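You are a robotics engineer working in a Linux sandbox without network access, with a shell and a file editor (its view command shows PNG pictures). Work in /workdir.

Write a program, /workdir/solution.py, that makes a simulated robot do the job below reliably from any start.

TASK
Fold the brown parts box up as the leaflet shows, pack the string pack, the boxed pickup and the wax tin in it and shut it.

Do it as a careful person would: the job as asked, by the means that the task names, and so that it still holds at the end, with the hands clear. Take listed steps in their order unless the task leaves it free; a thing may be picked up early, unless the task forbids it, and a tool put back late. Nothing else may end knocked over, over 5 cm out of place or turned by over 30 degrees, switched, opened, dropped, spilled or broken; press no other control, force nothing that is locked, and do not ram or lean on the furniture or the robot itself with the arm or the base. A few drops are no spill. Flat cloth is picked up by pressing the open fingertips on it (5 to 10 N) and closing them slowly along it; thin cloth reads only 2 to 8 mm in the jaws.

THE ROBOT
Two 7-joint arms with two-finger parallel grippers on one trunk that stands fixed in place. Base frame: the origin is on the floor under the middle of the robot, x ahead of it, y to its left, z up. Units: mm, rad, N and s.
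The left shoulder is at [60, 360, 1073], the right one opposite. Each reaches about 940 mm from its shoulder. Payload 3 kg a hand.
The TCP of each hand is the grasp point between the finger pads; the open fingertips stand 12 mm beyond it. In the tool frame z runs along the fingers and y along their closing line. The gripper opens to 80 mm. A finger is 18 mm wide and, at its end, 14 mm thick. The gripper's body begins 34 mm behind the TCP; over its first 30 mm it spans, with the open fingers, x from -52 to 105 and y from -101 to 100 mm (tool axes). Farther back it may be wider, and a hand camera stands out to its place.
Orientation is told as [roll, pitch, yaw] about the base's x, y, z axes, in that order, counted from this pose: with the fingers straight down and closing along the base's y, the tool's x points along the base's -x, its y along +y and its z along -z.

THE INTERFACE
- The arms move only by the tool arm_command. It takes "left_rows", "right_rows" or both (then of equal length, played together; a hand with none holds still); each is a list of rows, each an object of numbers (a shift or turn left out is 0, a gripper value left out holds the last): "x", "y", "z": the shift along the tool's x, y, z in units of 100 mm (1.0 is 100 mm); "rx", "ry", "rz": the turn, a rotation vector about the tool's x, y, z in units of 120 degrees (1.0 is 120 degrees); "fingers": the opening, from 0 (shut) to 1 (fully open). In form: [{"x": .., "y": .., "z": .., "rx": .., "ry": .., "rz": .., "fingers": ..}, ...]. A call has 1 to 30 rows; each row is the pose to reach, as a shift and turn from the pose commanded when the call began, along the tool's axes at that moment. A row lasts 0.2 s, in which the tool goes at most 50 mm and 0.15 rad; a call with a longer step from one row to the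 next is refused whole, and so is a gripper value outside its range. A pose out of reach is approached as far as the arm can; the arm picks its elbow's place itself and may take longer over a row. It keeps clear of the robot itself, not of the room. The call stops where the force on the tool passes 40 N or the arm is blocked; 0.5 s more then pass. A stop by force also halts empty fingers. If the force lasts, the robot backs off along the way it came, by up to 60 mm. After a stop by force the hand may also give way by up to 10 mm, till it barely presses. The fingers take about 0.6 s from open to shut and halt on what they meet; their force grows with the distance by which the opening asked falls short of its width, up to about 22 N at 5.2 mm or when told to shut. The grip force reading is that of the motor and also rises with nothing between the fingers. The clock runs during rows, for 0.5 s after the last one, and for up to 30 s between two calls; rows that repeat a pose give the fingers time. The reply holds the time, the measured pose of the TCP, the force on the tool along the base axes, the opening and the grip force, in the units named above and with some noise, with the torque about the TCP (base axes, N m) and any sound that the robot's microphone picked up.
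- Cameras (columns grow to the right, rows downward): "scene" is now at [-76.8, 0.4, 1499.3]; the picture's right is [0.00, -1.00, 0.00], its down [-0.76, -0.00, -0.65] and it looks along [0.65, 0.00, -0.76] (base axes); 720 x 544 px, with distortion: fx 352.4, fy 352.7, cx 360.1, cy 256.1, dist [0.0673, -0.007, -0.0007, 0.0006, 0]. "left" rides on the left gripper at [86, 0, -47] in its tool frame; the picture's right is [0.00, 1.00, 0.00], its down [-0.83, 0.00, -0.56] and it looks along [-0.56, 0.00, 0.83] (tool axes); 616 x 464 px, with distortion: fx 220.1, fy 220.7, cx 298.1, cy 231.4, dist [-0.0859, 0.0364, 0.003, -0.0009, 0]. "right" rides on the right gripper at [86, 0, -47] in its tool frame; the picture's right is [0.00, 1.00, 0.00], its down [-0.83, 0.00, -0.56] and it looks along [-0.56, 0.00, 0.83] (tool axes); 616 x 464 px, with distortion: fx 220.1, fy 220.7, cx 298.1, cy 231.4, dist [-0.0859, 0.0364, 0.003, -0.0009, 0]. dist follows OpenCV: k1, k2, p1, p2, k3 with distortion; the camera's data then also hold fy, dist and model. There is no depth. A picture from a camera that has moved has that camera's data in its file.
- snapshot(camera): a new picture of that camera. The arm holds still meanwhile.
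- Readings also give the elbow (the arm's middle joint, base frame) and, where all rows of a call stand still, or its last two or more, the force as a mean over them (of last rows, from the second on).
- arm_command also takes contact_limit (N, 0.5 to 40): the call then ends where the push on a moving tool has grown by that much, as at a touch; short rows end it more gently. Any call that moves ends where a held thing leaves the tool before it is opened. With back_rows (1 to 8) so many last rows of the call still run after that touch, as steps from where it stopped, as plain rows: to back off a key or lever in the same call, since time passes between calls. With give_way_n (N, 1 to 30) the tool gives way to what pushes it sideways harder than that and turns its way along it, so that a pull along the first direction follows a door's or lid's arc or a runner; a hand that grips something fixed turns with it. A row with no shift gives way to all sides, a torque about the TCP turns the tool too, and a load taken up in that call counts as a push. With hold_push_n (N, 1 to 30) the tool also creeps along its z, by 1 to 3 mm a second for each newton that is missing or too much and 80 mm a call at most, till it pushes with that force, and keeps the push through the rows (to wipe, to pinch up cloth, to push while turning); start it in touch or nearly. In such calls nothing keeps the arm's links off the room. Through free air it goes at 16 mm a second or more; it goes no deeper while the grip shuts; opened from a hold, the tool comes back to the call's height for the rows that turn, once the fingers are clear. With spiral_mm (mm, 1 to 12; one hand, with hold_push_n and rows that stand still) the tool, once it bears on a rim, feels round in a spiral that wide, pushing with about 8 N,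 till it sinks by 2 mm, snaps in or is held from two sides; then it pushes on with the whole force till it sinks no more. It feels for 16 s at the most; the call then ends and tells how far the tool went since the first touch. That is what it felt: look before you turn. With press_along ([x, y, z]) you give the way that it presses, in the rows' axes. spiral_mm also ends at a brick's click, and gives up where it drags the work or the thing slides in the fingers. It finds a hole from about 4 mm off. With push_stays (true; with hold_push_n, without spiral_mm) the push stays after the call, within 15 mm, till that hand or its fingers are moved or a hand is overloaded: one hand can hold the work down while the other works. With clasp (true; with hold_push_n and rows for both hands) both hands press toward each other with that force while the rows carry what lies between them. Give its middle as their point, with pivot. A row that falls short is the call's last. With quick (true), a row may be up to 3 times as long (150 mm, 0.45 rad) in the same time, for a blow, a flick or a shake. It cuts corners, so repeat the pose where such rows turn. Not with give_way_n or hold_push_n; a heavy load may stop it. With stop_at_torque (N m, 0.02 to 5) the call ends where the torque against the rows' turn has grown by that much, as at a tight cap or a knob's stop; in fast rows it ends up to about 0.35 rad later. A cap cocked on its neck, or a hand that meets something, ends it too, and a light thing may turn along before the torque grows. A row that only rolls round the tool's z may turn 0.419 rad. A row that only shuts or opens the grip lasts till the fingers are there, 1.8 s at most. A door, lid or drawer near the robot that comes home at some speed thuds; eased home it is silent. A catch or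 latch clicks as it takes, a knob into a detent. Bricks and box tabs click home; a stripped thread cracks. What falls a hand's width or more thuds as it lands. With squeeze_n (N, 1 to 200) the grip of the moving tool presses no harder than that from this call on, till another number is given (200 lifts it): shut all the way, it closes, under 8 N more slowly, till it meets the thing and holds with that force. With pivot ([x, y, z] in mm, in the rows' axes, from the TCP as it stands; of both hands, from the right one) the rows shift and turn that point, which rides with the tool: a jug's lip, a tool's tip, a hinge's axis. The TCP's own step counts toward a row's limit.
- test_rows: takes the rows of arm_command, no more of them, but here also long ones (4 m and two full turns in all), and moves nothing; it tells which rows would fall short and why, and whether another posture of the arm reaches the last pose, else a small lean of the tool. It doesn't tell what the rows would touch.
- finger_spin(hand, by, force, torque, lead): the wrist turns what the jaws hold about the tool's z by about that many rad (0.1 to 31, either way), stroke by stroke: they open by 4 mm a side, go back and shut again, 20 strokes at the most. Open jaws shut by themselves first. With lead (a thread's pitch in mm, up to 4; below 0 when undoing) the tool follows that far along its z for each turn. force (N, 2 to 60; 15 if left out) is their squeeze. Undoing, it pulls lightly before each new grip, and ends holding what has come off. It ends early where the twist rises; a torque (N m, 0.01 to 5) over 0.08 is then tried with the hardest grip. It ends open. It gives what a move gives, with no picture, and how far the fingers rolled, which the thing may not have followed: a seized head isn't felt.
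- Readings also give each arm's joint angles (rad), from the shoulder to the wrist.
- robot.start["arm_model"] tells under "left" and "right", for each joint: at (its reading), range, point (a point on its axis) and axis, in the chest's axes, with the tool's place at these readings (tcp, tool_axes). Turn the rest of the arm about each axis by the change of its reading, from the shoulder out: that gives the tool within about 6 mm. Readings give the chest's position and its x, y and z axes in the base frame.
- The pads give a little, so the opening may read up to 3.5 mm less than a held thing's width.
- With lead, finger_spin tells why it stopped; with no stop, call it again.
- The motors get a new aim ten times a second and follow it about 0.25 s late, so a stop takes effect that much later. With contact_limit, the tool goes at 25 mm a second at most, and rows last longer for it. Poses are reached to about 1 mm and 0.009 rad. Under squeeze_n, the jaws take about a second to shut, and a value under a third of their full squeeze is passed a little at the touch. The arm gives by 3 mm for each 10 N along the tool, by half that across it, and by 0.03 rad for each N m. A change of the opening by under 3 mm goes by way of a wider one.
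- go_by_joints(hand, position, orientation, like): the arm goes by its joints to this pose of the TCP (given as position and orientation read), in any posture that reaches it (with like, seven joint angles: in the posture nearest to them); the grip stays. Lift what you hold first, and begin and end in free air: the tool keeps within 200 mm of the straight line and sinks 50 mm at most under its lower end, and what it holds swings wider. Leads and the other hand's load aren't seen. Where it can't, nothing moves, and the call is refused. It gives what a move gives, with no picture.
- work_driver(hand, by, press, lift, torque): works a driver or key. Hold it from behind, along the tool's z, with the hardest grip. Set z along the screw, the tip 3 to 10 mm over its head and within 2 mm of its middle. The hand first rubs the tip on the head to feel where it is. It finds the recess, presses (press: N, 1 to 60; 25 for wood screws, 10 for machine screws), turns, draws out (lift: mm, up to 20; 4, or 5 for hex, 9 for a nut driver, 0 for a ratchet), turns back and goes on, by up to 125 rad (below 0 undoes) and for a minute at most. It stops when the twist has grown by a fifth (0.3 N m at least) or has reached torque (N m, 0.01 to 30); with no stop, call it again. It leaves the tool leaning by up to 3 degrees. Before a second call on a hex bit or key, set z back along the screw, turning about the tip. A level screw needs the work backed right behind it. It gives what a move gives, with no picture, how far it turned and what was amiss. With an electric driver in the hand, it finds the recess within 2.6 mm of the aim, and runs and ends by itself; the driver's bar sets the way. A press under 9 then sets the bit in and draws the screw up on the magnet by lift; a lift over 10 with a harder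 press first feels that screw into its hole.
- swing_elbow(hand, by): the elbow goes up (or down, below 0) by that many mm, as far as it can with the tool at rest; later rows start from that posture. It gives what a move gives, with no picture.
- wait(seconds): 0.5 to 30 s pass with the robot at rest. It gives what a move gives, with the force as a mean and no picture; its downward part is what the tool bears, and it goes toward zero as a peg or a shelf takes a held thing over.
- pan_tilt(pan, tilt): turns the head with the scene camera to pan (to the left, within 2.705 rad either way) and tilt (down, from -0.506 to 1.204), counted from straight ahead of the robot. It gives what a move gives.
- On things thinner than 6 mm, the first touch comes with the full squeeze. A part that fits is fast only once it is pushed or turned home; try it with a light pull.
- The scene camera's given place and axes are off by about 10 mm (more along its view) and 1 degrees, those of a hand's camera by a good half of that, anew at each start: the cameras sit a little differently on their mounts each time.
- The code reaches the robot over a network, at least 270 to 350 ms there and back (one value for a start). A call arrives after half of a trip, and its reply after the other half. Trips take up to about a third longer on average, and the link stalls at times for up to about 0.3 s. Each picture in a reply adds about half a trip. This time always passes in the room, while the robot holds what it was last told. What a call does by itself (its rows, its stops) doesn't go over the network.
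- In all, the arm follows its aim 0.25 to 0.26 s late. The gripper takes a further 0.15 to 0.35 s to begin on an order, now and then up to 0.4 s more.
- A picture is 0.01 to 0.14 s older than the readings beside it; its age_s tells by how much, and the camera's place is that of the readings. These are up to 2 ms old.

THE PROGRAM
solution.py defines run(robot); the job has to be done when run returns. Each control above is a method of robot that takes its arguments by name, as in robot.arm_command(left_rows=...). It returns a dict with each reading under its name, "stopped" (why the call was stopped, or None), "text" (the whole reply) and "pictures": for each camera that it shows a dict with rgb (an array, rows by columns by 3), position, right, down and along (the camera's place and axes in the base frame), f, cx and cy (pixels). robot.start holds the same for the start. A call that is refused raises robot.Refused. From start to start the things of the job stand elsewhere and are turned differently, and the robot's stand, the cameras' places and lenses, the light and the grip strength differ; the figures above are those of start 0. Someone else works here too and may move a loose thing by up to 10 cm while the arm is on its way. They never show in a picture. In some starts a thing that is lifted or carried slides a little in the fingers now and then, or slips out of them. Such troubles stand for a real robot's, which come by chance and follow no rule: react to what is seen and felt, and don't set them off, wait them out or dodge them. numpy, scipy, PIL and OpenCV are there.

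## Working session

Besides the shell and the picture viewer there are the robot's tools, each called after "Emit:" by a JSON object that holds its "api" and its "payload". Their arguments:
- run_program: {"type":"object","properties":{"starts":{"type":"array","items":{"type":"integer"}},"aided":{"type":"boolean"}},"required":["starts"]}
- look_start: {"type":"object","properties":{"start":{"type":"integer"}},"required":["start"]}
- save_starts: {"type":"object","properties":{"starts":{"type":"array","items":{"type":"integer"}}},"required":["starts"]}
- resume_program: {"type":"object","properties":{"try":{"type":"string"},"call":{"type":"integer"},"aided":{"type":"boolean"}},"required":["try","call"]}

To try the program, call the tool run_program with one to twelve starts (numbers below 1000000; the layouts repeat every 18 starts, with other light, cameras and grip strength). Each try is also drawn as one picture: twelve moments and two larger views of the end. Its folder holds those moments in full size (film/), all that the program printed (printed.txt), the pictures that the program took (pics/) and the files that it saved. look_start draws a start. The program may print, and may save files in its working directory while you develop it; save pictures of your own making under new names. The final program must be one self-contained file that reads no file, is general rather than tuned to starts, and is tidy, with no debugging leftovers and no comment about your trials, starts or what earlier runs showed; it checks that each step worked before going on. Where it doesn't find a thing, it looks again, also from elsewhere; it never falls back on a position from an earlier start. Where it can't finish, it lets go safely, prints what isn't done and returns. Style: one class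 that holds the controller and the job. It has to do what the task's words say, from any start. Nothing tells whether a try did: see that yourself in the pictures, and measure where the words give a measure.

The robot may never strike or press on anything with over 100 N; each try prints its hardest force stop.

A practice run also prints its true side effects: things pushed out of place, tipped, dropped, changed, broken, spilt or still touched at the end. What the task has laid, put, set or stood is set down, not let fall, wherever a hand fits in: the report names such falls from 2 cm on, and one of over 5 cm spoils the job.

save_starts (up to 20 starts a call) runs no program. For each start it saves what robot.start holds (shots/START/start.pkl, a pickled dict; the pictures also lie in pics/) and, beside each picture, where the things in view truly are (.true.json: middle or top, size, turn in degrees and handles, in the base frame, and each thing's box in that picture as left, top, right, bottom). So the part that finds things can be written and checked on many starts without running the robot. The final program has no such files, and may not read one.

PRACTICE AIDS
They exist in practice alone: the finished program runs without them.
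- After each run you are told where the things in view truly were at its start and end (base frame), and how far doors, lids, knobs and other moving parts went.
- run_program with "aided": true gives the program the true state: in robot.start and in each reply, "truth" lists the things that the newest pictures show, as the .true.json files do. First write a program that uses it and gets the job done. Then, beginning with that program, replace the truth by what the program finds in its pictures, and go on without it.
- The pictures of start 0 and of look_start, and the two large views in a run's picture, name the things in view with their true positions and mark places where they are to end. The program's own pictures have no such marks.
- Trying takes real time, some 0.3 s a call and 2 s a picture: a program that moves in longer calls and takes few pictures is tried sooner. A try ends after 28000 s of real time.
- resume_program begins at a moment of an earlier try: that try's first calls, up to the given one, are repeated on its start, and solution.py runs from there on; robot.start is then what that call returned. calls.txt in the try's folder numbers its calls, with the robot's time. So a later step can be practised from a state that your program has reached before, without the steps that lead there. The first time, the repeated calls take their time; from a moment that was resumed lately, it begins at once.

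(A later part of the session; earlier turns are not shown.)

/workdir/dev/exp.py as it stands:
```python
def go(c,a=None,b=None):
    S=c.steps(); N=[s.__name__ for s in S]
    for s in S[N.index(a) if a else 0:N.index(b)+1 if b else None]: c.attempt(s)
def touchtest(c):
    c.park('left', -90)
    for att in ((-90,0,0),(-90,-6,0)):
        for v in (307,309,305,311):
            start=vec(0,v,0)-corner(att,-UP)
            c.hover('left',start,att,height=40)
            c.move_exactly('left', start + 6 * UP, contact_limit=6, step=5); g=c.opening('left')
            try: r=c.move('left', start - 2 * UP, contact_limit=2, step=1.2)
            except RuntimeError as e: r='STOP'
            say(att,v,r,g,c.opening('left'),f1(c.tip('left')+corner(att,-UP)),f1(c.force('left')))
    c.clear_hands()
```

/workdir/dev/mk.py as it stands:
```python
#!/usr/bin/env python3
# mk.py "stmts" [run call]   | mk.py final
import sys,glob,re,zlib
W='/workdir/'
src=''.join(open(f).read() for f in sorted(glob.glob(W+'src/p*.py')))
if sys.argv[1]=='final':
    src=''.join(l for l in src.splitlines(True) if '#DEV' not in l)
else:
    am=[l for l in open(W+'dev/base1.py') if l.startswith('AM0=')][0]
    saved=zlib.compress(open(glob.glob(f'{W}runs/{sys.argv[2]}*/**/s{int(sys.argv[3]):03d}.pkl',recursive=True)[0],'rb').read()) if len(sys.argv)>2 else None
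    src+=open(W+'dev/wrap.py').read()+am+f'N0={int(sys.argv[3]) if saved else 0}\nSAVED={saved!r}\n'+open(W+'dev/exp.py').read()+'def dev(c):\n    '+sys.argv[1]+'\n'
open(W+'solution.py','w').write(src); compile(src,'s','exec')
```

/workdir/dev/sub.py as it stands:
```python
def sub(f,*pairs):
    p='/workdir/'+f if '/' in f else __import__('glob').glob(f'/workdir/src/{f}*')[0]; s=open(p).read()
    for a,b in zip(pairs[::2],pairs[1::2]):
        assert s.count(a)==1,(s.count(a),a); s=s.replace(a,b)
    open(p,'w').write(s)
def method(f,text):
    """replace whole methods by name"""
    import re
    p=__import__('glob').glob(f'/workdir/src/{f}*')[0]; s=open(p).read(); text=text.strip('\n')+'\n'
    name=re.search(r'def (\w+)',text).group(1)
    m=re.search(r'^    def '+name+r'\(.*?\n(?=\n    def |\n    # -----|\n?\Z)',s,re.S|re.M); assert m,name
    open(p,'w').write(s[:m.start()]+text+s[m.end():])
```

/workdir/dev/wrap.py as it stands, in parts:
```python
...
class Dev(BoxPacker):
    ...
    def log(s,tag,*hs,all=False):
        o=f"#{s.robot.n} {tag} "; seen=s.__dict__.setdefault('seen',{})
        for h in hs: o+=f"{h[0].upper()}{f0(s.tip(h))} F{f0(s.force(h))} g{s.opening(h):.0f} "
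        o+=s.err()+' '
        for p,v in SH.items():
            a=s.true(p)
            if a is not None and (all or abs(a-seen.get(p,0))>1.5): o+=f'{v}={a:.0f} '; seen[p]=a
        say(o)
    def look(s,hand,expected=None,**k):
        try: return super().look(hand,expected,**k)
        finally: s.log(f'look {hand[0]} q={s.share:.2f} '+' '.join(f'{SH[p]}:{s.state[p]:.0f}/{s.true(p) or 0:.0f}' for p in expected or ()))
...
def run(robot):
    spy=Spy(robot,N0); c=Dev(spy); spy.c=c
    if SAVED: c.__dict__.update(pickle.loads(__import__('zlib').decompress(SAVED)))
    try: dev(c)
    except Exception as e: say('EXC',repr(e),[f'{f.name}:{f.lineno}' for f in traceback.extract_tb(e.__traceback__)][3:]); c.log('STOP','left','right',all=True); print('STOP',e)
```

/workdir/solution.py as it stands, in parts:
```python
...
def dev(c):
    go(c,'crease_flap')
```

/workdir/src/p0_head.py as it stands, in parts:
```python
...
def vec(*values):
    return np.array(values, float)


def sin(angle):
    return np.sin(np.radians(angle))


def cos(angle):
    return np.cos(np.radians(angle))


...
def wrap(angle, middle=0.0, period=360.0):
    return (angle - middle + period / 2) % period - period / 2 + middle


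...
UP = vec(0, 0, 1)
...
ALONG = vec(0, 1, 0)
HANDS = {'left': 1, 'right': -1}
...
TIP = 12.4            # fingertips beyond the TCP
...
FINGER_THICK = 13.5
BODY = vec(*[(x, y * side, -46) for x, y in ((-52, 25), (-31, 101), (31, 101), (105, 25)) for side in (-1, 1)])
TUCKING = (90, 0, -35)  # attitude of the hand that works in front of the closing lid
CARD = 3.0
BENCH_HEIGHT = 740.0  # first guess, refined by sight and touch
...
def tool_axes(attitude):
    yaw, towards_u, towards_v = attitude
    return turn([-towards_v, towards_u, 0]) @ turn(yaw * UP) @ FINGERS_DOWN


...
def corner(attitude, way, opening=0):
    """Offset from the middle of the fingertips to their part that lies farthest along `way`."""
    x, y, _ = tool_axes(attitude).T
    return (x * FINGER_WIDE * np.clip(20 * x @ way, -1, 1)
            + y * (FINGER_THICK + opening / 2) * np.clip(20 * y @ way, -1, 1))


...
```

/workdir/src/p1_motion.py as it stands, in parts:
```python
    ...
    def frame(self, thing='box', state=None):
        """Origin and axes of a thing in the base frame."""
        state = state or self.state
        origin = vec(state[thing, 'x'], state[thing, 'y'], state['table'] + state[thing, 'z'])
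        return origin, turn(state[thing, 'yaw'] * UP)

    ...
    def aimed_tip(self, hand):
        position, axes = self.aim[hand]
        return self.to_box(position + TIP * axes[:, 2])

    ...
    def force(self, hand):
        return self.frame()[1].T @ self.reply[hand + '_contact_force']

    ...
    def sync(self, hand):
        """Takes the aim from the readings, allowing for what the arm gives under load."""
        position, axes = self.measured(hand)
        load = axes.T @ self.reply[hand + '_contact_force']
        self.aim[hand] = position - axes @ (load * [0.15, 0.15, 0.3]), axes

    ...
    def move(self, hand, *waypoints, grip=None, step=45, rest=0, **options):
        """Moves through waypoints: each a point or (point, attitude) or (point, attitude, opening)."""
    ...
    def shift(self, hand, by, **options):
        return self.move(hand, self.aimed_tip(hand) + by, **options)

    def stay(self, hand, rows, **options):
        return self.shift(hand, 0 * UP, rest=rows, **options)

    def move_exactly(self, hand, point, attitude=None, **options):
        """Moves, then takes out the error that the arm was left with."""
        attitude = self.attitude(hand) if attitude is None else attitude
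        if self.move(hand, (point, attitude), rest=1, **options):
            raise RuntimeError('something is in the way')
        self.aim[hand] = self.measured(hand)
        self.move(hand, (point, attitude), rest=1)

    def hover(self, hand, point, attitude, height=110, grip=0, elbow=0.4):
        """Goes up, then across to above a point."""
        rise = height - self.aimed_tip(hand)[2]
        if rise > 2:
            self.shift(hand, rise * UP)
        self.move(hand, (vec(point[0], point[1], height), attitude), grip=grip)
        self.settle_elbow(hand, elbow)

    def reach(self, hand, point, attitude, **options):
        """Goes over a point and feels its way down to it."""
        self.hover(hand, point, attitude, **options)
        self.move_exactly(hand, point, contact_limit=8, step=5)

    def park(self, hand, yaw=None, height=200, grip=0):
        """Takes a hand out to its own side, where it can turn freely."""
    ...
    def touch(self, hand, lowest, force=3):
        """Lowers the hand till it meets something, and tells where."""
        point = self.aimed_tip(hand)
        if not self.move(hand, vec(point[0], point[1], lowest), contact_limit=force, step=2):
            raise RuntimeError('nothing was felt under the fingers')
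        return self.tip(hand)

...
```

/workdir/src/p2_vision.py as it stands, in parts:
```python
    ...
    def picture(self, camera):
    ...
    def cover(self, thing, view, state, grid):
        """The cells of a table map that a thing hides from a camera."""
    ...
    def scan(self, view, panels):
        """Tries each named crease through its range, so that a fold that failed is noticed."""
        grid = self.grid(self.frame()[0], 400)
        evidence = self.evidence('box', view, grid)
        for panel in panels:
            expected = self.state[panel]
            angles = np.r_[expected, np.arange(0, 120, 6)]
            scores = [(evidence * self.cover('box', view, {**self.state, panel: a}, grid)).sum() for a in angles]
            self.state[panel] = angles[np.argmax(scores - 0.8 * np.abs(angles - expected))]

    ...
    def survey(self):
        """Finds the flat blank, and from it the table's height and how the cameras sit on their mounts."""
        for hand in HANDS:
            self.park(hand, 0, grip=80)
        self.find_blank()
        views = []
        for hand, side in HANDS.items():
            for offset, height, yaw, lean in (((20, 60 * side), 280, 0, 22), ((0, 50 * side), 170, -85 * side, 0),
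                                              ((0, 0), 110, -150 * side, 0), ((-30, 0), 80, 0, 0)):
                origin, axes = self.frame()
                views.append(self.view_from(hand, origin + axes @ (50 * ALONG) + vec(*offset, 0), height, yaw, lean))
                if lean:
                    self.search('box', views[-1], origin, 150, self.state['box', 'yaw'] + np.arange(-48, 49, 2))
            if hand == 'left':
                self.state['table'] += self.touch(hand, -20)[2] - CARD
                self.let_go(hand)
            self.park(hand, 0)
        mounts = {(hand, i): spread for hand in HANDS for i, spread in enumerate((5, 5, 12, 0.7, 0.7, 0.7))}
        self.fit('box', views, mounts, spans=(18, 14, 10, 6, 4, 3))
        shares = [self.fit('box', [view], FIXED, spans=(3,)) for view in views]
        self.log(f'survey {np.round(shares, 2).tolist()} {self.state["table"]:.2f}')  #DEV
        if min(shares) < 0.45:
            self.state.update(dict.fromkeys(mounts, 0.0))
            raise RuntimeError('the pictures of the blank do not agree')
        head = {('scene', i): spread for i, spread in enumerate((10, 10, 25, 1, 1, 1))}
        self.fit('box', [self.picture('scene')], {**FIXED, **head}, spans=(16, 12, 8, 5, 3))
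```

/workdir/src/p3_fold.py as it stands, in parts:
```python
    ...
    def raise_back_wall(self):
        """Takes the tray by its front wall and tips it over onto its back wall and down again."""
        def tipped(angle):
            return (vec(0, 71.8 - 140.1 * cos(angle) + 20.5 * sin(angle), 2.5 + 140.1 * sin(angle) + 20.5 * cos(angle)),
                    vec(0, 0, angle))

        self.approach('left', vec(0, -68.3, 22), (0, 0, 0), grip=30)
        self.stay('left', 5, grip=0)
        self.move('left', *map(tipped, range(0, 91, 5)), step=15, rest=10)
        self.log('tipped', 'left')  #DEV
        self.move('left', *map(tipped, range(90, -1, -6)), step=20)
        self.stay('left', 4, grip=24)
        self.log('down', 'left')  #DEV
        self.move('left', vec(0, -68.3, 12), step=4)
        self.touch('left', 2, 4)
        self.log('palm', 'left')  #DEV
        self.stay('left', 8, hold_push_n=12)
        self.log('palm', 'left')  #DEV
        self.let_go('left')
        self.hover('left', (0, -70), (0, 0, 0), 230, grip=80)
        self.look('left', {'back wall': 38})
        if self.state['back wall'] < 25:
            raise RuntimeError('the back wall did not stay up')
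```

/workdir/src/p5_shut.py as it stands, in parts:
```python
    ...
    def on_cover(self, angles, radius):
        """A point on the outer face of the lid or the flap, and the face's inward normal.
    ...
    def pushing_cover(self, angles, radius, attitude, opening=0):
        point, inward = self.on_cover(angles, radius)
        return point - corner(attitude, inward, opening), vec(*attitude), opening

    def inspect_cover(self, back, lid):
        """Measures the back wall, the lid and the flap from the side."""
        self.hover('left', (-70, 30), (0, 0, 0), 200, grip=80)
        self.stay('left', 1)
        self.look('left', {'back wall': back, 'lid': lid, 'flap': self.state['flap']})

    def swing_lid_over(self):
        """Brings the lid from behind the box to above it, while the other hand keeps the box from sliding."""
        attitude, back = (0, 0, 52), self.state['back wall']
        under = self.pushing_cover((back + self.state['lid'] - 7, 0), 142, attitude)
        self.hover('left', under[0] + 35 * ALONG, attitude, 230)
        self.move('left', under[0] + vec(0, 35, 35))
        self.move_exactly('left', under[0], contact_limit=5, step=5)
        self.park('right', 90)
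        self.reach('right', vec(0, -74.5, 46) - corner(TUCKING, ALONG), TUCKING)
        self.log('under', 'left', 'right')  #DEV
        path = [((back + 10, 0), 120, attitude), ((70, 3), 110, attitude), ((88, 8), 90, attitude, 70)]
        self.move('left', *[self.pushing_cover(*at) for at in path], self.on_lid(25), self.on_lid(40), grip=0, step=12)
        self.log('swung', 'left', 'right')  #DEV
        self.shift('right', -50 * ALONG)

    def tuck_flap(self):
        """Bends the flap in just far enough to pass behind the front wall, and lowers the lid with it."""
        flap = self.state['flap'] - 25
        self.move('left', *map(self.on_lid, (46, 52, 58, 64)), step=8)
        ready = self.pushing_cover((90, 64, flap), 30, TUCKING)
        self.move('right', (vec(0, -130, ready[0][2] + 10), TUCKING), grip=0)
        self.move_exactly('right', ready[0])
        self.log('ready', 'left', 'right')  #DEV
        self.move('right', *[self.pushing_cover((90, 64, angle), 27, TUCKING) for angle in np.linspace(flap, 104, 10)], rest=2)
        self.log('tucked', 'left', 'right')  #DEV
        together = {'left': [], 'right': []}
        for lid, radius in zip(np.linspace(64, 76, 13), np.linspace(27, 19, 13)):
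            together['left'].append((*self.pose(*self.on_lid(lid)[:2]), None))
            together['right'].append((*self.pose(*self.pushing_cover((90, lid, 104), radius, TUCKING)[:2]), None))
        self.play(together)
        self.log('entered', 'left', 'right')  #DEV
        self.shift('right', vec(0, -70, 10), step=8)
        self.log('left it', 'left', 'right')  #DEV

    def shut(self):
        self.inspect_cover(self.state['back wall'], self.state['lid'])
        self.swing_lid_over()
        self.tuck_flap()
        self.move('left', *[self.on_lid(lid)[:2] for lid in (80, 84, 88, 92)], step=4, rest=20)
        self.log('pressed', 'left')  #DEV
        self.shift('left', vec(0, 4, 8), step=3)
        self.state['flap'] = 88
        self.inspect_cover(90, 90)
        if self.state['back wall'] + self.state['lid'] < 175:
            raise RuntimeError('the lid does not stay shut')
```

View /workdir/runs/042_start2/film.png

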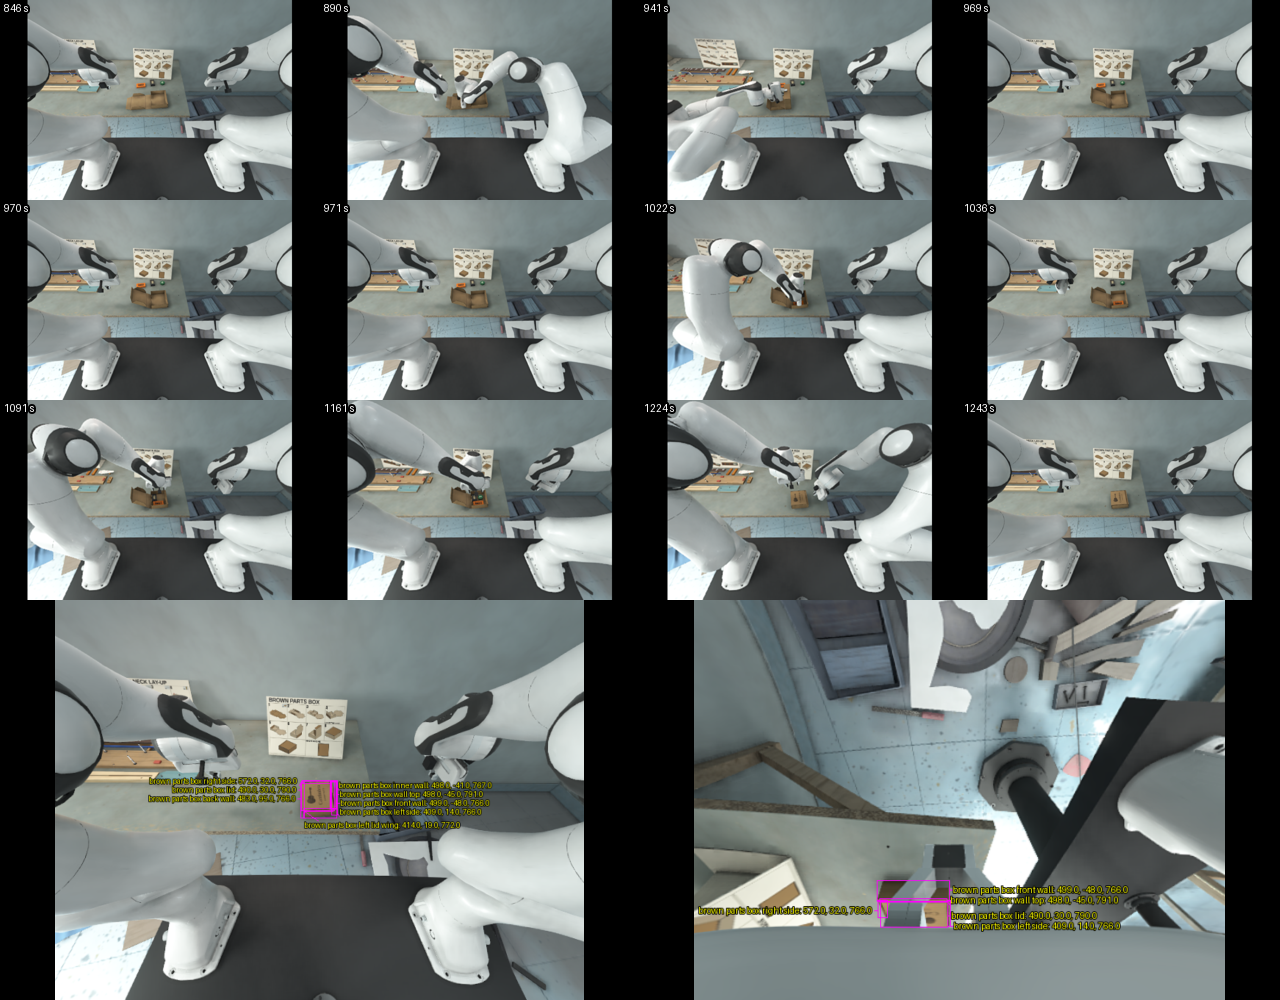

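```bash
cd /workdir
cat > /tmp/e.py <<'EOF'
from sub import *
method('p5','''
    def on_lid(self, lid):
        """The open hand astride the lid's crease: one finger leads the lid, the other backs the wall."""
        lean, opening = np.interp(lid, (40, 64, 76, 92), (52, 31, 30, 6)), 62
        run = opening * cos(lean) - np.interp(lid, (40, 60), (7, 2.2))
        leading = vec(0, 71.8 - run, 50.4 + (run * cos(lid) + CARD / 2) / sin(lid))
        return leading + vec(0, cos(lean), -sin(lean)) * opening / 2, vec(0, 0, lean), opening
''')
method('p5','''
    def tuck_flap(self):
        """Bends the flap in by its tip, no farther than needed, and guides it behind the front wall like a shoehorn."""
        def against_tip(flap, gap=0):
            attitude = vec(90, 0, -np.interp(flap, (50, 98), (3, 22)))
            tip, _ = self.on_cover((90, 64, flap), 40.5)
            return tip + 10 * tool_axes(attitude)[:, 2] - corner(attitude, ALONG) - gap * ALONG, attitude

        flap = self.state['flap']
        self.move('left', *map(self.on_lid, (46, 52, 58, 64)), step=8)
        self.move_exactly('right', *against_tip(flap, 25), grip=0)
        self.log('ready', 'left', 'right')  #DEV
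        self.move('right', *map(against_tip, np.linspace(flap, 99, 8)), step=8)
        self.log('tucked', 'left', 'right')  #DEV
        self.move('left', *map(self.on_lid, (68, 72, 76)), step=3)
        self.log('entered', 'left', 'right')  #DEV
        self.shift('right', vec(0, -70, 10), step=15)
        self.log('left it', 'left', 'right')  #DEV
''')
sub('p5',"((88, 8), 90, attitude, 70)]","((88, 8), 90, attitude, 62),\n                ((90, 25), 68, attitude, 62)]","self.on_lid(25), self.on_lid(40)","self.on_lid(40)",
"*[self.on_lid(lid)[:2] for lid in (80, 84, 88, 92)]","*map(self.on_lid, (80, 84, 88, 92))",
"vec(0, -74.5, 46) - corner(TUCKING, ALONG), TUCKING)","vec(0, -81.5, 41), (90, 0, -35))")
sub('p0',"TUCKING = (90, 0, -35)  # attitude of the hand that works in front of the closing lid\n","")
sub('p3',"self.stay('left', 5, grip=0)\n        self.move('left', *map(tipped","self.stay('left', 8, grip=0, squeeze_n=9)\n        self.move('left', *map(tipped",
"self.stay('left', 4, grip=24)","self.stay('left', 4, grip=20, squeeze_n=200)","self.stay('left', 8, hold_push_n=12)","self.stay('left', 12, hold_push_n=30)")
EOF
dev/py /tmp/e.py; dev/mk.py "go(c,'crease_flap')" 039 401
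```

```text
(no output)
```

Emit:
{"api": "resume_program", "payload": {"try": "039_start2", "call": 401, "aided": true}}

```text
start 2: the program ran to its end; ended at 1227 s after 195 calls; force stops 0; side effects: none; picture: runs/043_start2/film.png
truly, at the start (base frame, mm): brown parts box middle [503.0, -6.0, 741.0], turned 36.0 degrees; string pack middle [687.0, 217.0, 748.0], turned 100.0 degrees; brown parts box inside top [502.0, -4.0, 743.0], turned 36.0 degrees; boxed pickup middle [724.0, 99.0, 750.0], turned -169.0 degrees; wax tin middle [724.0, -10.0, 749.0], turned 163.0 degrees; brown parts box right lid wing middle [470.0, 205.0, 741.0], turned to 0.0 degrees (shut 90.0, open 0.0); brown parts box lid flap middle [344.0, 217.0, 741.0], turned to 0.0 degrees (shut 90.0, open 0.0); brown parts box lid middle [394.0, 146.0, 741.0], turned to -0.0 degrees (shut 90.0, open 0.0); brown parts box right back ear middle [533.0, 134.0, 741.0], turned to 0.0 degrees (shut 90.0, open 0.0); brown parts box back wall middle [447.0, 73.0, 741.0], turned to -0.0 degrees (shut 90.0, open 0.0); brown parts box inner wall middle [592.0, -129.0, 741.0], turned to -0.0 degrees (shut 90.0, open 0.0); brown parts box left lid wing middle [315.0, 93.0, 741.0], turned to 0.0 degrees (shut 90.0, open 0.0); brown parts box wall top middle [576.0, -107.0, 741.0], turned to -0.0 degrees (shut 90.0, open 0.0); brown parts box front wall middle [559.0, -84.0, 741.0], turned to -0.0 degrees (shut 90.0, open 0.0); brown parts box right side middle [589.0, 56.0, 741.0], turned to -0.0 degrees (shut 90.0, open 0.0); brown parts box left front ear middle [474.0, -147.0, 741.0], turned to -0.0 degrees (shut 90.0, open 0.0)
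truly, at the end (base frame, mm): brown parts box middle [495.0, 11.0, 741.0], turned 6.0 degrees; string pack middle [453.0, 14.0, 751.0], turned 97.0 degrees; brown parts box inside top [495.0, 13.0, 743.0], turned 6.0 degrees; boxed pickup middle [518.0, 55.0, 753.0], turned -173.0 degrees; wax tin middle [527.0, -5.0, 752.0], turned 97.0 degrees; brown parts box lid flap middle [489.0, 71.0, 921.0], turned to 47.8 degrees (shut 90.0, open 0.0); brown parts box wall top middle [503.0, -57.0, 791.0], turned to 90.5 degrees (shut 90.0, open 0.0); brown parts box front wall middle [504.0, -60.0, 766.0], turned to 89.4 degrees (shut 90.0, open 0.0); brown parts box inner wall middle [503.0, -53.0, 766.0], turned to 88.7 degrees (shut 90.0, open 0.0); brown parts box left lid wing middle [411.0, 73.0, 845.0], turned to 91.2 degrees (shut 90.0, open 0.0); brown parts box lid middle [485.0, 101.0, 845.0], turned to 49.5 degrees (shut 90.0, open 0.0); brown parts box right side middle [577.0, 20.0, 766.0], turned to 89.2 degrees (shut 90.0, open 0.0); brown parts box left side middle [414.0, 2.0, 766.0], turned to 89.3 degrees (shut 90.0, open 0.0); brown parts box right lid wing middle [564.0, 91.0, 845.0], turned to 91.2 degrees (shut 90.0, open 0.0); brown parts box left back ear middle [434.0, 73.0, 766.0], turned to 90.1 degrees (shut 90.0, open 0.0); brown parts box back wall middle [486.0, 98.0, 761.0], turned to 51.2 degrees (shut 90.0, open 0.0)
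truly, parts that move: brown parts box right lid wing turns from 90 (shut) to 0 (open) degrees: 0 at the start, 0 to 91.3 on the way, 91.2 at the end; brown parts box lid flap turns from 90 (shut) to 0 (open) degrees: 0 at the start, 0 to 112.9 on the way, 47.8 at the end; brown parts box lid turns from 90 (shut) to 0 (open) degrees: -0 at the start, -0.5 to 85.6 on the way, 49.5 at the end; brown parts box right back ear turns from 90 (shut) to 0 (open) degrees: 0 at the start, 0 to 92.2 on the way, 92.2 at the end; brown parts box back wall turns from 90 (shut) to 0 (open) degrees: -0 at the start, -0.2 to 90.6 on the way, 51.2 at the end; brown parts box inner wall turns from 90 (shut) to 0 (open) degrees: -0 at the start, -0 to 94.5 on the way, 88.7 at the end; brown parts box left lid wing turns from 90 (shut) to 0 (open) degrees: 0 at the start, 0 to 91.3 on the way, 91.2 at the end; brown parts box wall top turns from 90 (shut) to 0 (open) degrees: -0 at the start, -0 to 91.7 on the way, 90.5 at the end
STOP a pose is out of reach
```

```bash
cd /workdir && cut -c1-200 runs/043*/log.txt | sed -n '10,15p;/== pack_wax/,$p'
```

```text
#447 tipped L[-2 92 143] F[-1 1 2] g10 box[-1.8 73.3]y-1.6t88 I=94 B=87 
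#449 down L[1 -69 23] F[-1 -0 1] g20 box[0.3 -0.3]y0.2 T=85 B=35 
#451 palm L[-1 -68 6] F[-0 -1 -0] g20 box[0.3 -0.3]y0.2 
#452 palm L[1 -73 5] F[-5 3 31] g20 box[1.2 -1.4]y0.2t3 T=92 I=89 
#457 look l q=0.98 B:34/35 box[-0.6 0.9]y-0.0 
#462 == raise_back_wall t=972 real=86 box[-0.6 0.9]y-0.0 Ns=89 Fs=89 NBe=92 FBe=91 F=89 T=91 I=88 B=35 Lid=-0 Nw=91 Fw=91 Fl=52 
#567 == pack_wax_tin t=1161 real=195 box[0.8 0.6]y-0.4 Ns=89 Fs=89 NFe=90 NBe=92 FBe=88 F=89 T=91 B=34 Lid=-0 Nw=91 Fw=91 Fl=52 
#571 look l q=0.98 B:34/34 Lid:0/-0 Fl:50/52 box[-1.1 -0.4]y-0.2 
#584 under L[1 251 77] F[-1 0 -0] g0 R[0 -82 41] F[0 0 -0] g0 box[-1.1 -0.4]y-0.2 
#585 swung L[-1 60 67] F[0 2 2] g62 R[-0 -82 41] F[-0 -1 0] g0 box[-1.1 -0.4]y-0.2 FBe=90 B=91 Lid=37 
#589 ready L[0 47 62] F[1 -1 2] g62 R[1 -118 84] F[-0 -1 0] g0 box[-2.3 -11.3]y-0.2 Lid=56 
#590 tucked L[1 48 63] F[0 2 4] g62 R[1 -65 59] F[-1 -2 -1] g0 box[-1.4 -11.4]y-0.2 Fl=103 
#591 entered L[2 47 57] F[-1 3 14] g63 R[1 -66 58] F[1 -3 -4] g0 box[-1.5 -12.4]y-0.2 Lid=60 Fl=113 
#592 left it L[1 46 51] F[1 -1 1] g62 R[1 -135 68] F[1 -1 -0] g0 box[-1.4 -11.4]y-0.2 Lid=68 Fl=60 
#593 pressed L[1 43 51] F[-1 2 9] g62 box[-1.8 -15.4]y-0.2 FBe=92 Lid=86 Fl=35 
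   !#596 left hand out of reach, approached as far as the arm can: row 2 (row 2: the arm would meet the other arm; short by 20.0 mm and 0.035 rad)
EXC RuntimeError('a pose is out of reach') ['attempt:1202', 'shut:1186', 'inspect_cover:1140', 'hover:283', 'move:262', 'play:230']
#596 STOP L[-51 34 200] F[0 -0 1] g80 R[0 -134 68] F[-1 -1 -0] g0 box[-1.8 -15.4]y-0.2 Ns=89 Fs=89 NFe=90 NBe=90 F=89 T=90 I=89 Lid=50 Nw=91 Fw=91 Fl=48 
```

```bash
cd /workdir && cat > /tmp/e.py <<'EOF'
from sub import *
method('p5','''
    def on_lid(self, lid):
        """The open hand astride the lid's crease: one finger leads the lid, the other backs the wall."""
        lean, opening = np.interp(lid, (40, 64, 76, 92), (48, 30, 24, 5)), 76
        leading, _ = self.on_cover((90, lid), 69)
        return leading + vec(0, cos(lean), -sin(lean)) * opening / 2, vec(0, 0, lean), opening
''')
method('p5','''
    def swing_lid_over(self):
        """Brings the lid from behind the box to above it, while the other hand keeps the box from sliding."""
        attitude, back, lid = (0, 0, 52), self.state['back wall'], self.state['lid']
        under = self.pushing_cover((back - 7, lid), 142 if back + lid < 60 else 110, attitude)[0]
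        self.hover('left', under + 35 * ALONG, attitude, 240)
        self.move('left', under + vec(0, 35, 35))
        self.move_exactly('left', under, contact_limit=5, step=5)
        self.park('right', 90)
        self.reach('right', vec(0, -81.5 if lid < 40 else -140, 41), (90, 0, -35))
        self.log('under', 'left', 'right')  #DEV
        path = [self.pushing_cover((at, max(bend, lid)), radius, attitude, opening)
                for at, bend, radius, opening in ((45, 0, 120, 0), (70, 3, 110, 0), (88, 8, 92, 76), (90, 25, 82, 76))
                if at > back]
        self.move('left', *path, self.on_lid(max(42, lid)), grip=0, step=12)
        self.log('swung', 'left', 'right')  #DEV
        self.move('right', vec(0, -140, 50), (vec(0, -135, 95), (90, 0, -3)))
        self.move('left', *map(self.on_lid, np.linspace(max(42, lid), 64, 6)))
        for _ in range(4):
            self.look('right', {'back wall': 90, 'lid': 64, 'flap': self.state['flap']})
            slid = self.aimed_tip('left') - self.on_lid(64)[0]
            self.move_exactly('left', *self.on_lid(64)[:2], step=2)
            if np.linalg.norm(slid) < 2.5:
                return
        raise RuntimeError('the box slides away under the lid')
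''')
sub('p5',"""        self.move('left', *map(self.on_lid, (46, 52, 58, 64)), step=8)
""","","against_tip(flap, 25), grip=0)","against_tip(flap, 25))",
"flap = self.state['flap']\n","flap = min(self.state['flap'], 50)\n",
"""        self.log('entered', 'left', 'right')  #DEV
""","""        self.log('entered', 'left', 'right')  #DEV
        jammed = self.force('left')[2] > 9
""","""        self.log('left it', 'left', 'right')  #DEV
""","""        self.log('left it', 'left', 'right')  #DEV
        if jammed:
            raise RuntimeError('the flap does not go in')
""","        self.state['flap'] = 88\n","        self.park('right')\n","(-70, 30), (0, 0, 0), 200","(-120, 30), (0, 0, 0), 200")
sub('p2',"for panel in panels:\n            expected = self.state[panel]\n","for panel, expected in [(panel, self.state[panel]) for panel in panels] * min(len(panels), 3):\n")
sub('dev/mk.py',"N0={int(sys.argv[3]) if saved else 0}","N0={int(sys.argv[-1]) if saved else 0}")
sub('dev/wrap.py',"    try: dev(c)","    for h in HANDS: c.sync(h)\n    try: dev(c)")
EOF
dev/py /tmp/e.py; dev/mk.py "c.park('right'); c.inspect_cover(90,90); go(c,'shut')" 043 567 596
```

```text
(no output)
```

Emit:
{"api": "resume_program", "payload": {"try": "043_start2", "call": 596, "aided": true}}

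```text
start 2: the program ran to its end; ended at 1262 s after 21 calls; force stops 1, the hardest at 60 N; side effects: order lid is still touched; picture: runs/044_start2/film.png
truly, at the start (base frame, mm): brown parts box middle [503.0, -6.0, 741.0], turned 36.0 degrees; string pack middle [687.0, 217.0, 748.0], turned 100.0 degrees; brown parts box inside top [502.0, -4.0, 743.0], turned 36.0 degrees; boxed pickup middle [724.0, 99.0, 750.0], turned -169.0 degrees; wax tin middle [724.0, -10.0, 749.0], turned 163.0 degrees; brown parts box right lid wing middle [470.0, 205.0, 741.0], turned to 0.0 degrees (shut 90.0, open 0.0); brown parts box lid flap middle [344.0, 217.0, 741.0], turned to 0.0 degrees (shut 90.0, open 0.0); brown parts box lid middle [394.0, 146.0, 741.0], turned to -0.0 degrees (shut 90.0, open 0.0); brown parts box right back ear middle [533.0, 134.0, 741.0], turned to 0.0 degrees (shut 90.0, open 0.0); brown parts box back wall middle [447.0, 73.0, 741.0], turned to -0.0 degrees (shut 90.0, open 0.0); brown parts box inner wall middle [592.0, -129.0, 741.0], turned to -0.0 degrees (shut 90.0, open 0.0); brown parts box left lid wing middle [315.0, 93.0, 741.0], turned to 0.0 degrees (shut 90.0, open 0.0); brown parts box wall top middle [576.0, -107.0, 741.0], turned to -0.0 degrees (shut 90.0, open 0.0); brown parts box front wall middle [559.0, -84.0, 741.0], turned to -0.0 degrees (shut 90.0, open 0.0); brown parts box right side middle [589.0, 56.0, 741.0], turned to -0.0 degrees (shut 90.0, open 0.0); brown parts box left front ear middle [474.0, -147.0, 741.0], turned to -0.0 degrees (shut 90.0, open 0.0)
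truly, at the end (base frame, mm): brown parts box middle [496.0, -1.0, 741.0], turned 6.0 degrees; string pack middle [454.0, 1.0, 751.0], turned 96.0 degrees; brown parts box inside top [495.0, 0.0, 743.0], turned 6.0 degrees; boxed pickup middle [520.0, 42.0, 753.0], turned -173.0 degrees; wax tin middle [528.0, -17.0, 752.0], turned 97.0 degrees; brown parts box lid middle [491.0, 39.0, 838.0], turned to 57.9 degrees (shut 90.0, open 0.0); brown parts box lid flap middle [498.0, -24.0, 884.0], turned to 59.9 degrees (shut 90.0, open 0.0); brown parts box wall top middle [503.0, -70.0, 791.0], turned to 90.1 degrees (shut 90.0, open 0.0); brown parts box front wall middle [503.0, -73.0, 766.0], turned to 89.4 degrees (shut 90.0, open 0.0); brown parts box inner wall middle [502.0, -66.0, 766.0], turned to 89.1 degrees (shut 90.0, open 0.0); brown parts box right lid wing middle [569.0, 32.0, 828.0], turned to 91.2 degrees (shut 90.0, open 0.0); brown parts box left lid wing middle [417.0, 16.0, 828.0], turned to 91.2 degrees (shut 90.0, open 0.0); brown parts box back wall middle [487.0, 77.0, 765.0], turned to 73.7 degrees (shut 90.0, open 0.0); brown parts box right back ear middle [542.0, 71.0, 766.0], turned to 93.2 degrees (shut 90.0, open 0.0); brown parts box left back ear middle [435.0, 58.0, 766.0], turned to 94.8 degrees (shut 90.0, open 0.0); brown parts box right side middle [577.0, 7.0, 766.0], turned to 89.7 degrees (shut 90.0, open 0.0)
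truly, parts that move: brown parts box right lid wing turns from 90 (shut) to 0 (open) degrees: 0 at the start, 0 to 91.3 on the way, 91.2 at the end; brown parts box lid flap turns from 90 (shut) to 0 (open) degrees: 0 at the start, 0 to 113.5 on the way, 59.9 at the end; brown parts box lid turns from 90 (shut) to 0 (open) degrees: -0 at the start, -0.7 to 85.6 on the way, 57.9 at the end; brown parts box right back ear turns from 90 (shut) to 0 (open) degrees: 0 at the start, 0 to 93.2 on the way, 93.2 at the end; brown parts box back wall turns from 90 (shut) to 0 (open) degrees: -0 at the start, -0.2 to 90.6 on the way, 73.7 at the end; brown parts box inner wall turns from 90 (shut) to 0 (open) degrees: -0 at the start, -0 to 94.3 on the way, 89.1 at the end; brown parts box left lid wing turns from 90 (shut) to 0 (open) degrees: 0 at the start, 0 to 91.3 on the way, 91.2 at the end; brown parts box wall top turns from 90 (shut) to 0 (open) degrees: -0 at the start, -0 to 91.6 on the way, 90.1 at the end
STOP stopped in row 21 (left hand): the force on the tool passed its limit at 60 N (the readings are from after the stop); the commanded pose is now the measured one
```

```bash
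cd /workdir && cut -c1-200 runs/044*/log.txt
```

```text
#602 look l q=0.55 B:29/51 Lid:73/49 Fl:72/49 box[-1.7 0.6]y-0.3 NBe=90 FBe=90 B=51 Lid=49 Fl=49 
#605 look l q=0.83 B:51/51 Lid:49/49 Fl:97/49 box[-1.5 1.2]y-0.5 
#616 under L[-0 112 135] F[0 -0 0] g0 R[0 -140 41] F[-0 -0 0] g0 box[-1.5 1.2]y-0.5 
   !#617 stopped in row 21 (left hand): the force on the tool passed its limit at 60 N (the readings are from after the stop); the commanded pose is now the measured one
EXC RuntimeError('stopped in row 21 (left hand): the force on the tool passed its limit at 60 N (the readings are from after the stop); the commanded pose is now the measured one') ['attempt:1211', 's
#617 STOP L[0 12 121] F[1 1 5] g80 R[1 -140 41] F[1 -1 0] g0 box[0.2 -10.1]y0.0 Ns=90 Fs=90 NBe=95 FBe=93 F=89 T=90 I=89 B=74 Lid=58 Nw=91 Fw=91 Fl=60 
```

```bash
cd /workdir && cat > src/p5_shut.py <<'EOF'
    # ---------------------------------------------------------------- shutting

    def on_cover(self, angles, radius):
        """A point on the outer face of the lid or flap, for the angles of back wall, lid and perhaps flap."""
        point, total = vec(0, 71.8, 1.5), 0
        for angle, length in zip(angles, (*(48.9, 132.8)[:len(angles) - 1], radius)):
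            total += angle
            point = point + length * vec(0, cos(total), sin(total))
        return point + vec(0, sin(total), -cos(total)) * CARD / 2

    def on_lid(self, lid, back=90):
        """The waypoint at which one finger leads the lid while the other comes to lie behind the back wall."""
        total = back + lid
        radius = np.interp(total, (30, 45, 73, 96, 132), (142, 120, 110, 92, 69))
        opening = np.interp(total, (73, 96), (0, 76))
        lean = np.interp(total, (132, 154, 166, 182), (52, 31, 24, 5))
        leading = opening / 2 + FINGER_THICK * np.clip((180 - total - lean) / 20, 0, 1)
        return self.on_cover((back, lid), radius) + vec(0, cos(lean), -sin(lean)) * leading, vec(0, -4, lean), opening

    def inspect_cover(self):
        """Measures the back wall, the lid and the flap, and tells whether the box is shut."""
        self.hover('left', (-60, 50), (0, 0, 0), 320, grip=80)
        self.stay('left', 1)
        view, grid = self.picture('left'), self.grid(self.frame()[0], 400)
        evidence = self.evidence('box', view, grid)
        guesses = [{'back wall': back, 'lid': lid, 'flap': 50 if back + lid < 170 else 90}
                   for back, lid in product(range(30, 91, 6), range(0, 91, 6))]
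        self.look('left', max(guesses, key=lambda g: (evidence * self.cover('box', view, {**self.state, **g}, grid)).sum()))
        return self.state['back wall'] + self.state['lid'] > 176

    def swing_lid_over(self):
        """Brings the lid from behind the box to above it, while the other hand keeps the box from sliding."""
        back, lid = self.state['back wall'], self.state['lid']
        point, attitude, opening = self.on_lid(lid, back - 7)
        self.hover('left', point + 35 * ALONG, attitude, 240, grip=opening)
        self.move('left', point + vec(0, 35, 35))
        self.move_exactly('left', point, contact_limit=5, step=5)
        self.park('right', 90)
        self.reach('right', vec(0, -81.5 if back + lid < 125 else -140, 41), (90, 0, -35))
        self.log('under', 'left', 'right')  #DEV
        path = [(max(bend, lid), at) for bend, at in ((0, 45), (3, 70), (5, 80), (8, 88), (25, 90), (42, 90), (50, 90),
                                                      (57, 90), (64, 90)) if at >= min(back, 90)]
        self.move('left', point, *[self.on_lid(*at) for at in path if sum(at) < 135], grip=opening, step=12)
        self.log('swung', 'left', 'right')  #DEV
        self.move('right', vec(0, -140, 50), (vec(0, -135, 95), (90, 0, -3)))
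        self.move('left', *[self.on_lid(*at) for at in path if sum(at) >= 135], step=8)
        for _ in range(4):
            self.look('right', {'back wall': 90, 'lid': 64, 'flap': self.state['flap']})
            slid = self.aimed_tip('left') - self.on_lid(64)[0]
            self.move_exactly('left', *self.on_lid(64)[:2], step=2)
            if np.linalg.norm(slid) < 2.5:
                return
        raise RuntimeError('the box slides away under the lid')

    def tuck_flap(self):
        """Bends the flap in by its tip, no farther than needed, and guides it behind the front wall like a shoehorn."""
        def against_tip(flap, gap=0):
            attitude = vec(90, 0, -np.interp(flap, (50, 98), (3, 22)))
            tip = self.on_cover((90, 64, flap), 40.5)
            return tip + 10 * tool_axes(attitude)[:, 2] - corner(attitude, ALONG) - gap * ALONG, attitude

        flap = np.clip(self.state['flap'], 25, 50)
        self.move_exactly('right', *against_tip(flap, 25))
        self.log('ready', 'left', 'right')  #DEV
        self.move('right', *map(against_tip, np.linspace(flap, 99, 8)), step=8)
        self.log('tucked', 'left', 'right')  #DEV
        self.move('left', *map(self.on_lid, (68, 72, 76)), step=3)
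        self.log('entered', 'left', 'right')  #DEV
        jammed = self.force('left')[2] > 9
        self.shift('right', vec(0, -70, 10), step=15)
        self.log('left it', 'left', 'right')  #DEV
        if jammed:
            raise RuntimeError('the flap does not go in')

    def shut(self):
        self.inspect_cover()
        self.swing_lid_over()
        self.tuck_flap()
        self.move('left', *map(self.on_lid, (80, 84, 88, 92)), step=4, rest=20)
        self.log('pressed', 'left')  #DEV
        self.park('right')
        self.shift('left', vec(0, 4, 8), step=3)
        if not self.inspect_cover():
            raise RuntimeError('the lid does not stay shut')

EOF
cat > /tmp/e.py <<'EOF'
from sub import *
sub('p2',"for panel, expected in [(panel, self.state[panel]) for panel in panels] * min(len(panels), 3):\n","for panel in panels:\n            expected = self.state[panel]\n",
"""                self.state['table'] += self.touch(hand, -20)[2] - CARD
""","""                self.move(hand, (vec(0, 30, 25), (0, -6, 0)))
                self.state['table'] += (self.touch(hand, -20) + corner((0, -6, 0), -UP))[2] - CARD
""")
EOF
dev/py /tmp/e.py; dev/mk.py "c.park('right'); go(c,'shut')" 043 567 596
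```

```text
(no output)
```

Emit:
{"api": "resume_program", "payload": {"try": "043_start2", "call": 596, "aided": true}}

```text
start 2: the program ran to its end; ended at 1309 s after 47 calls; force stops 0; side effects: none; picture: runs/045_start2/film.png
truly, at the start (base frame, mm): brown parts box middle [503.0, -6.0, 741.0], turned 36.0 degrees; string pack middle [687.0, 217.0, 748.0], turned 100.0 degrees; brown parts box inside top [502.0, -4.0, 743.0], turned 36.0 degrees; boxed pickup middle [724.0, 99.0, 750.0], turned -169.0 degrees; wax tin middle [724.0, -10.0, 749.0], turned 163.0 degrees; brown parts box right lid wing middle [470.0, 205.0, 741.0], turned to 0.0 degrees (shut 90.0, open 0.0); brown parts box lid flap middle [344.0, 217.0, 741.0], turned to 0.0 degrees (shut 90.0, open 0.0); brown parts box lid middle [394.0, 146.0, 741.0], turned to -0.0 degrees (shut 90.0, open 0.0); brown parts box right back ear middle [533.0, 134.0, 741.0], turned to 0.0 degrees (shut 90.0, open 0.0); brown parts box back wall middle [447.0, 73.0, 741.0], turned to -0.0 degrees (shut 90.0, open 0.0); brown parts box inner wall middle [592.0, -129.0, 741.0], turned to -0.0 degrees (shut 90.0, open 0.0); brown parts box left lid wing middle [315.0, 93.0, 741.0], turned to 0.0 degrees (shut 90.0, open 0.0); brown parts box wall top middle [576.0, -107.0, 741.0], turned to -0.0 degrees (shut 90.0, open 0.0); brown parts box front wall middle [559.0, -84.0, 741.0], turned to -0.0 degrees (shut 90.0, open 0.0); brown parts box right side middle [589.0, 56.0, 741.0], turned to -0.0 degrees (shut 90.0, open 0.0); brown parts box left front ear middle [474.0, -147.0, 741.0], turned to -0.0 degrees (shut 90.0, open 0.0)
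truly, at the end (base frame, mm): brown parts box inside top [496.0, 1.0, 743.0], turned 8.0 degrees; brown parts box wall top middle [506.0, -68.0, 791.0], turned to 89.6 degrees (shut 90.0, open 0.0); brown parts box back wall middle [485.0, 72.0, 766.0], turned to 87.5 degrees (shut 90.0, open 0.0); brown parts box front wall middle [506.0, -72.0, 766.0], turned to 89.4 degrees (shut 90.0, open 0.0); brown parts box inner wall middle [505.0, -64.0, 766.0], turned to 89.6 degrees (shut 90.0, open 0.0); pin block middle [768.0, 565.0, 749.0], turned -90.0 degrees; brown parts box lid middle [495.0, 7.0, 788.0], turned to 94.3 degrees (shut 90.0, open 0.0); brown parts box left side middle [415.0, -12.0, 766.0], turned to 89.6 degrees (shut 90.0, open 0.0); brown parts box left lid wing middle [419.0, -7.0, 770.0], turned to 90.2 degrees (shut 90.0, open 0.0); brown parts box right side middle [577.0, 11.0, 766.0], turned to 89.6 degrees (shut 90.0, open 0.0)
truly, parts that move: brown parts box right lid wing turns from 90 (shut) to 0 (open) degrees: 0 at the start, 0 to 91.2 on the way, 90.3 at the end; brown parts box lid flap turns from 90 (shut) to 0 (open) degrees: 0 at the start, 0 to 105.4 on the way, 85.4 at the end; brown parts box lid turns from 90 (shut) to 0 (open) degrees: -0 at the start, -0 to 94.3 on the way, 94.3 at the end; brown parts box right back ear turns from 90 (shut) to 0 (open) degrees: 0 at the start, 0 to 92.7 on the way, 89.7 at the end; brown parts box back wall turns from 90 (shut) to 0 (open) degrees: -0 at the start, -0 to 87.6 on the way, 87.5 at the end; brown parts box inner wall turns from 90 (shut) to 0 (open) degrees: -0 at the start, -0 to 89.6 on the way, 89.6 at the end; brown parts box left lid wing turns from 90 (shut) to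 0 (open) degrees: 0 at the start, 0 to 91.2 on the way, 90.2 at the end; brown parts box wall top turns from 90 (shut) to 0 (open) degrees: -0 at the start, -0 to 90.2 on the way, 89.6 at the end
```

```bash
cd /workdir && cut -c1-200 runs/045*/log.txt
```

```text
#604 look l q=0.97 B:54/51 Lid:47/49 Fl:49/49 box[-0.9 -0.4]y-0.4 NBe=90 FBe=90 B=51 Lid=49 Fl=49 
#614 under L[0 130 93] F[-1 0 -1] g68 R[-1 -81 41] F[0 0 -0] g0 box[-0.9 -0.4]y-0.4 
#615 swung L[1 50 71] F[0 1 0] g76 R[-0 -82 41] F[0 -2 0] g0 box[0.0 -1.5]y0.2 NBe=95 FBe=93 B=84 Lid=53 
#618 look r q=0.96 B:96/84 Lid:60/69 Fl:49/49 box[-0.6 1.0]y0.1 Lid=69 
#621 look r q=0.96 B:89/87 Lid:63/68 Fl:60/49 box[-0.8 1.0]y-0.0 B=87 
#625 ready L[-0 43 62] F[-1 -0 0] g76 R[-1 -118 84] F[0 -0 -0] g0 box[-1.0 0.0]y-0.0 
#626 tucked L[-0 43 63] F[0 2 1] g76 R[-0 -64 57] F[0 -2 -1] g0 box[-1.1 -1.0]y0.5 Fl=98 
#627 entered L[0 39 54] F[1 1 5] g76 R[-0 -65 57] F[1 -3 -2] g0 box[-0.2 -2.1]y0.5 Lid=79 Fl=105 
#628 left it L[0 39 54] F[0 2 1] g76 R[-1 -134 68] F[-1 0 0] g0 box[-0.1 -1.1]y0.5 Fl=93 
#629 pressed L[0 40 47] F[-0 1 1] g76 box[-0.1 -1.1]y0.5 Lid=94 Fl=86 
#638 look l q=0.99 B:87/88 Lid:96/94 Fl:45/85 box[-0.9 2.6]y-0.3 
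#643 == shut t=1308 real=56 box[-0.9 2.6]y-0.3 Ns=90 Fs=90 F=89 T=90 I=90 B=88 Lid=94 Nw=90 Fw=90 Fl=85 
```

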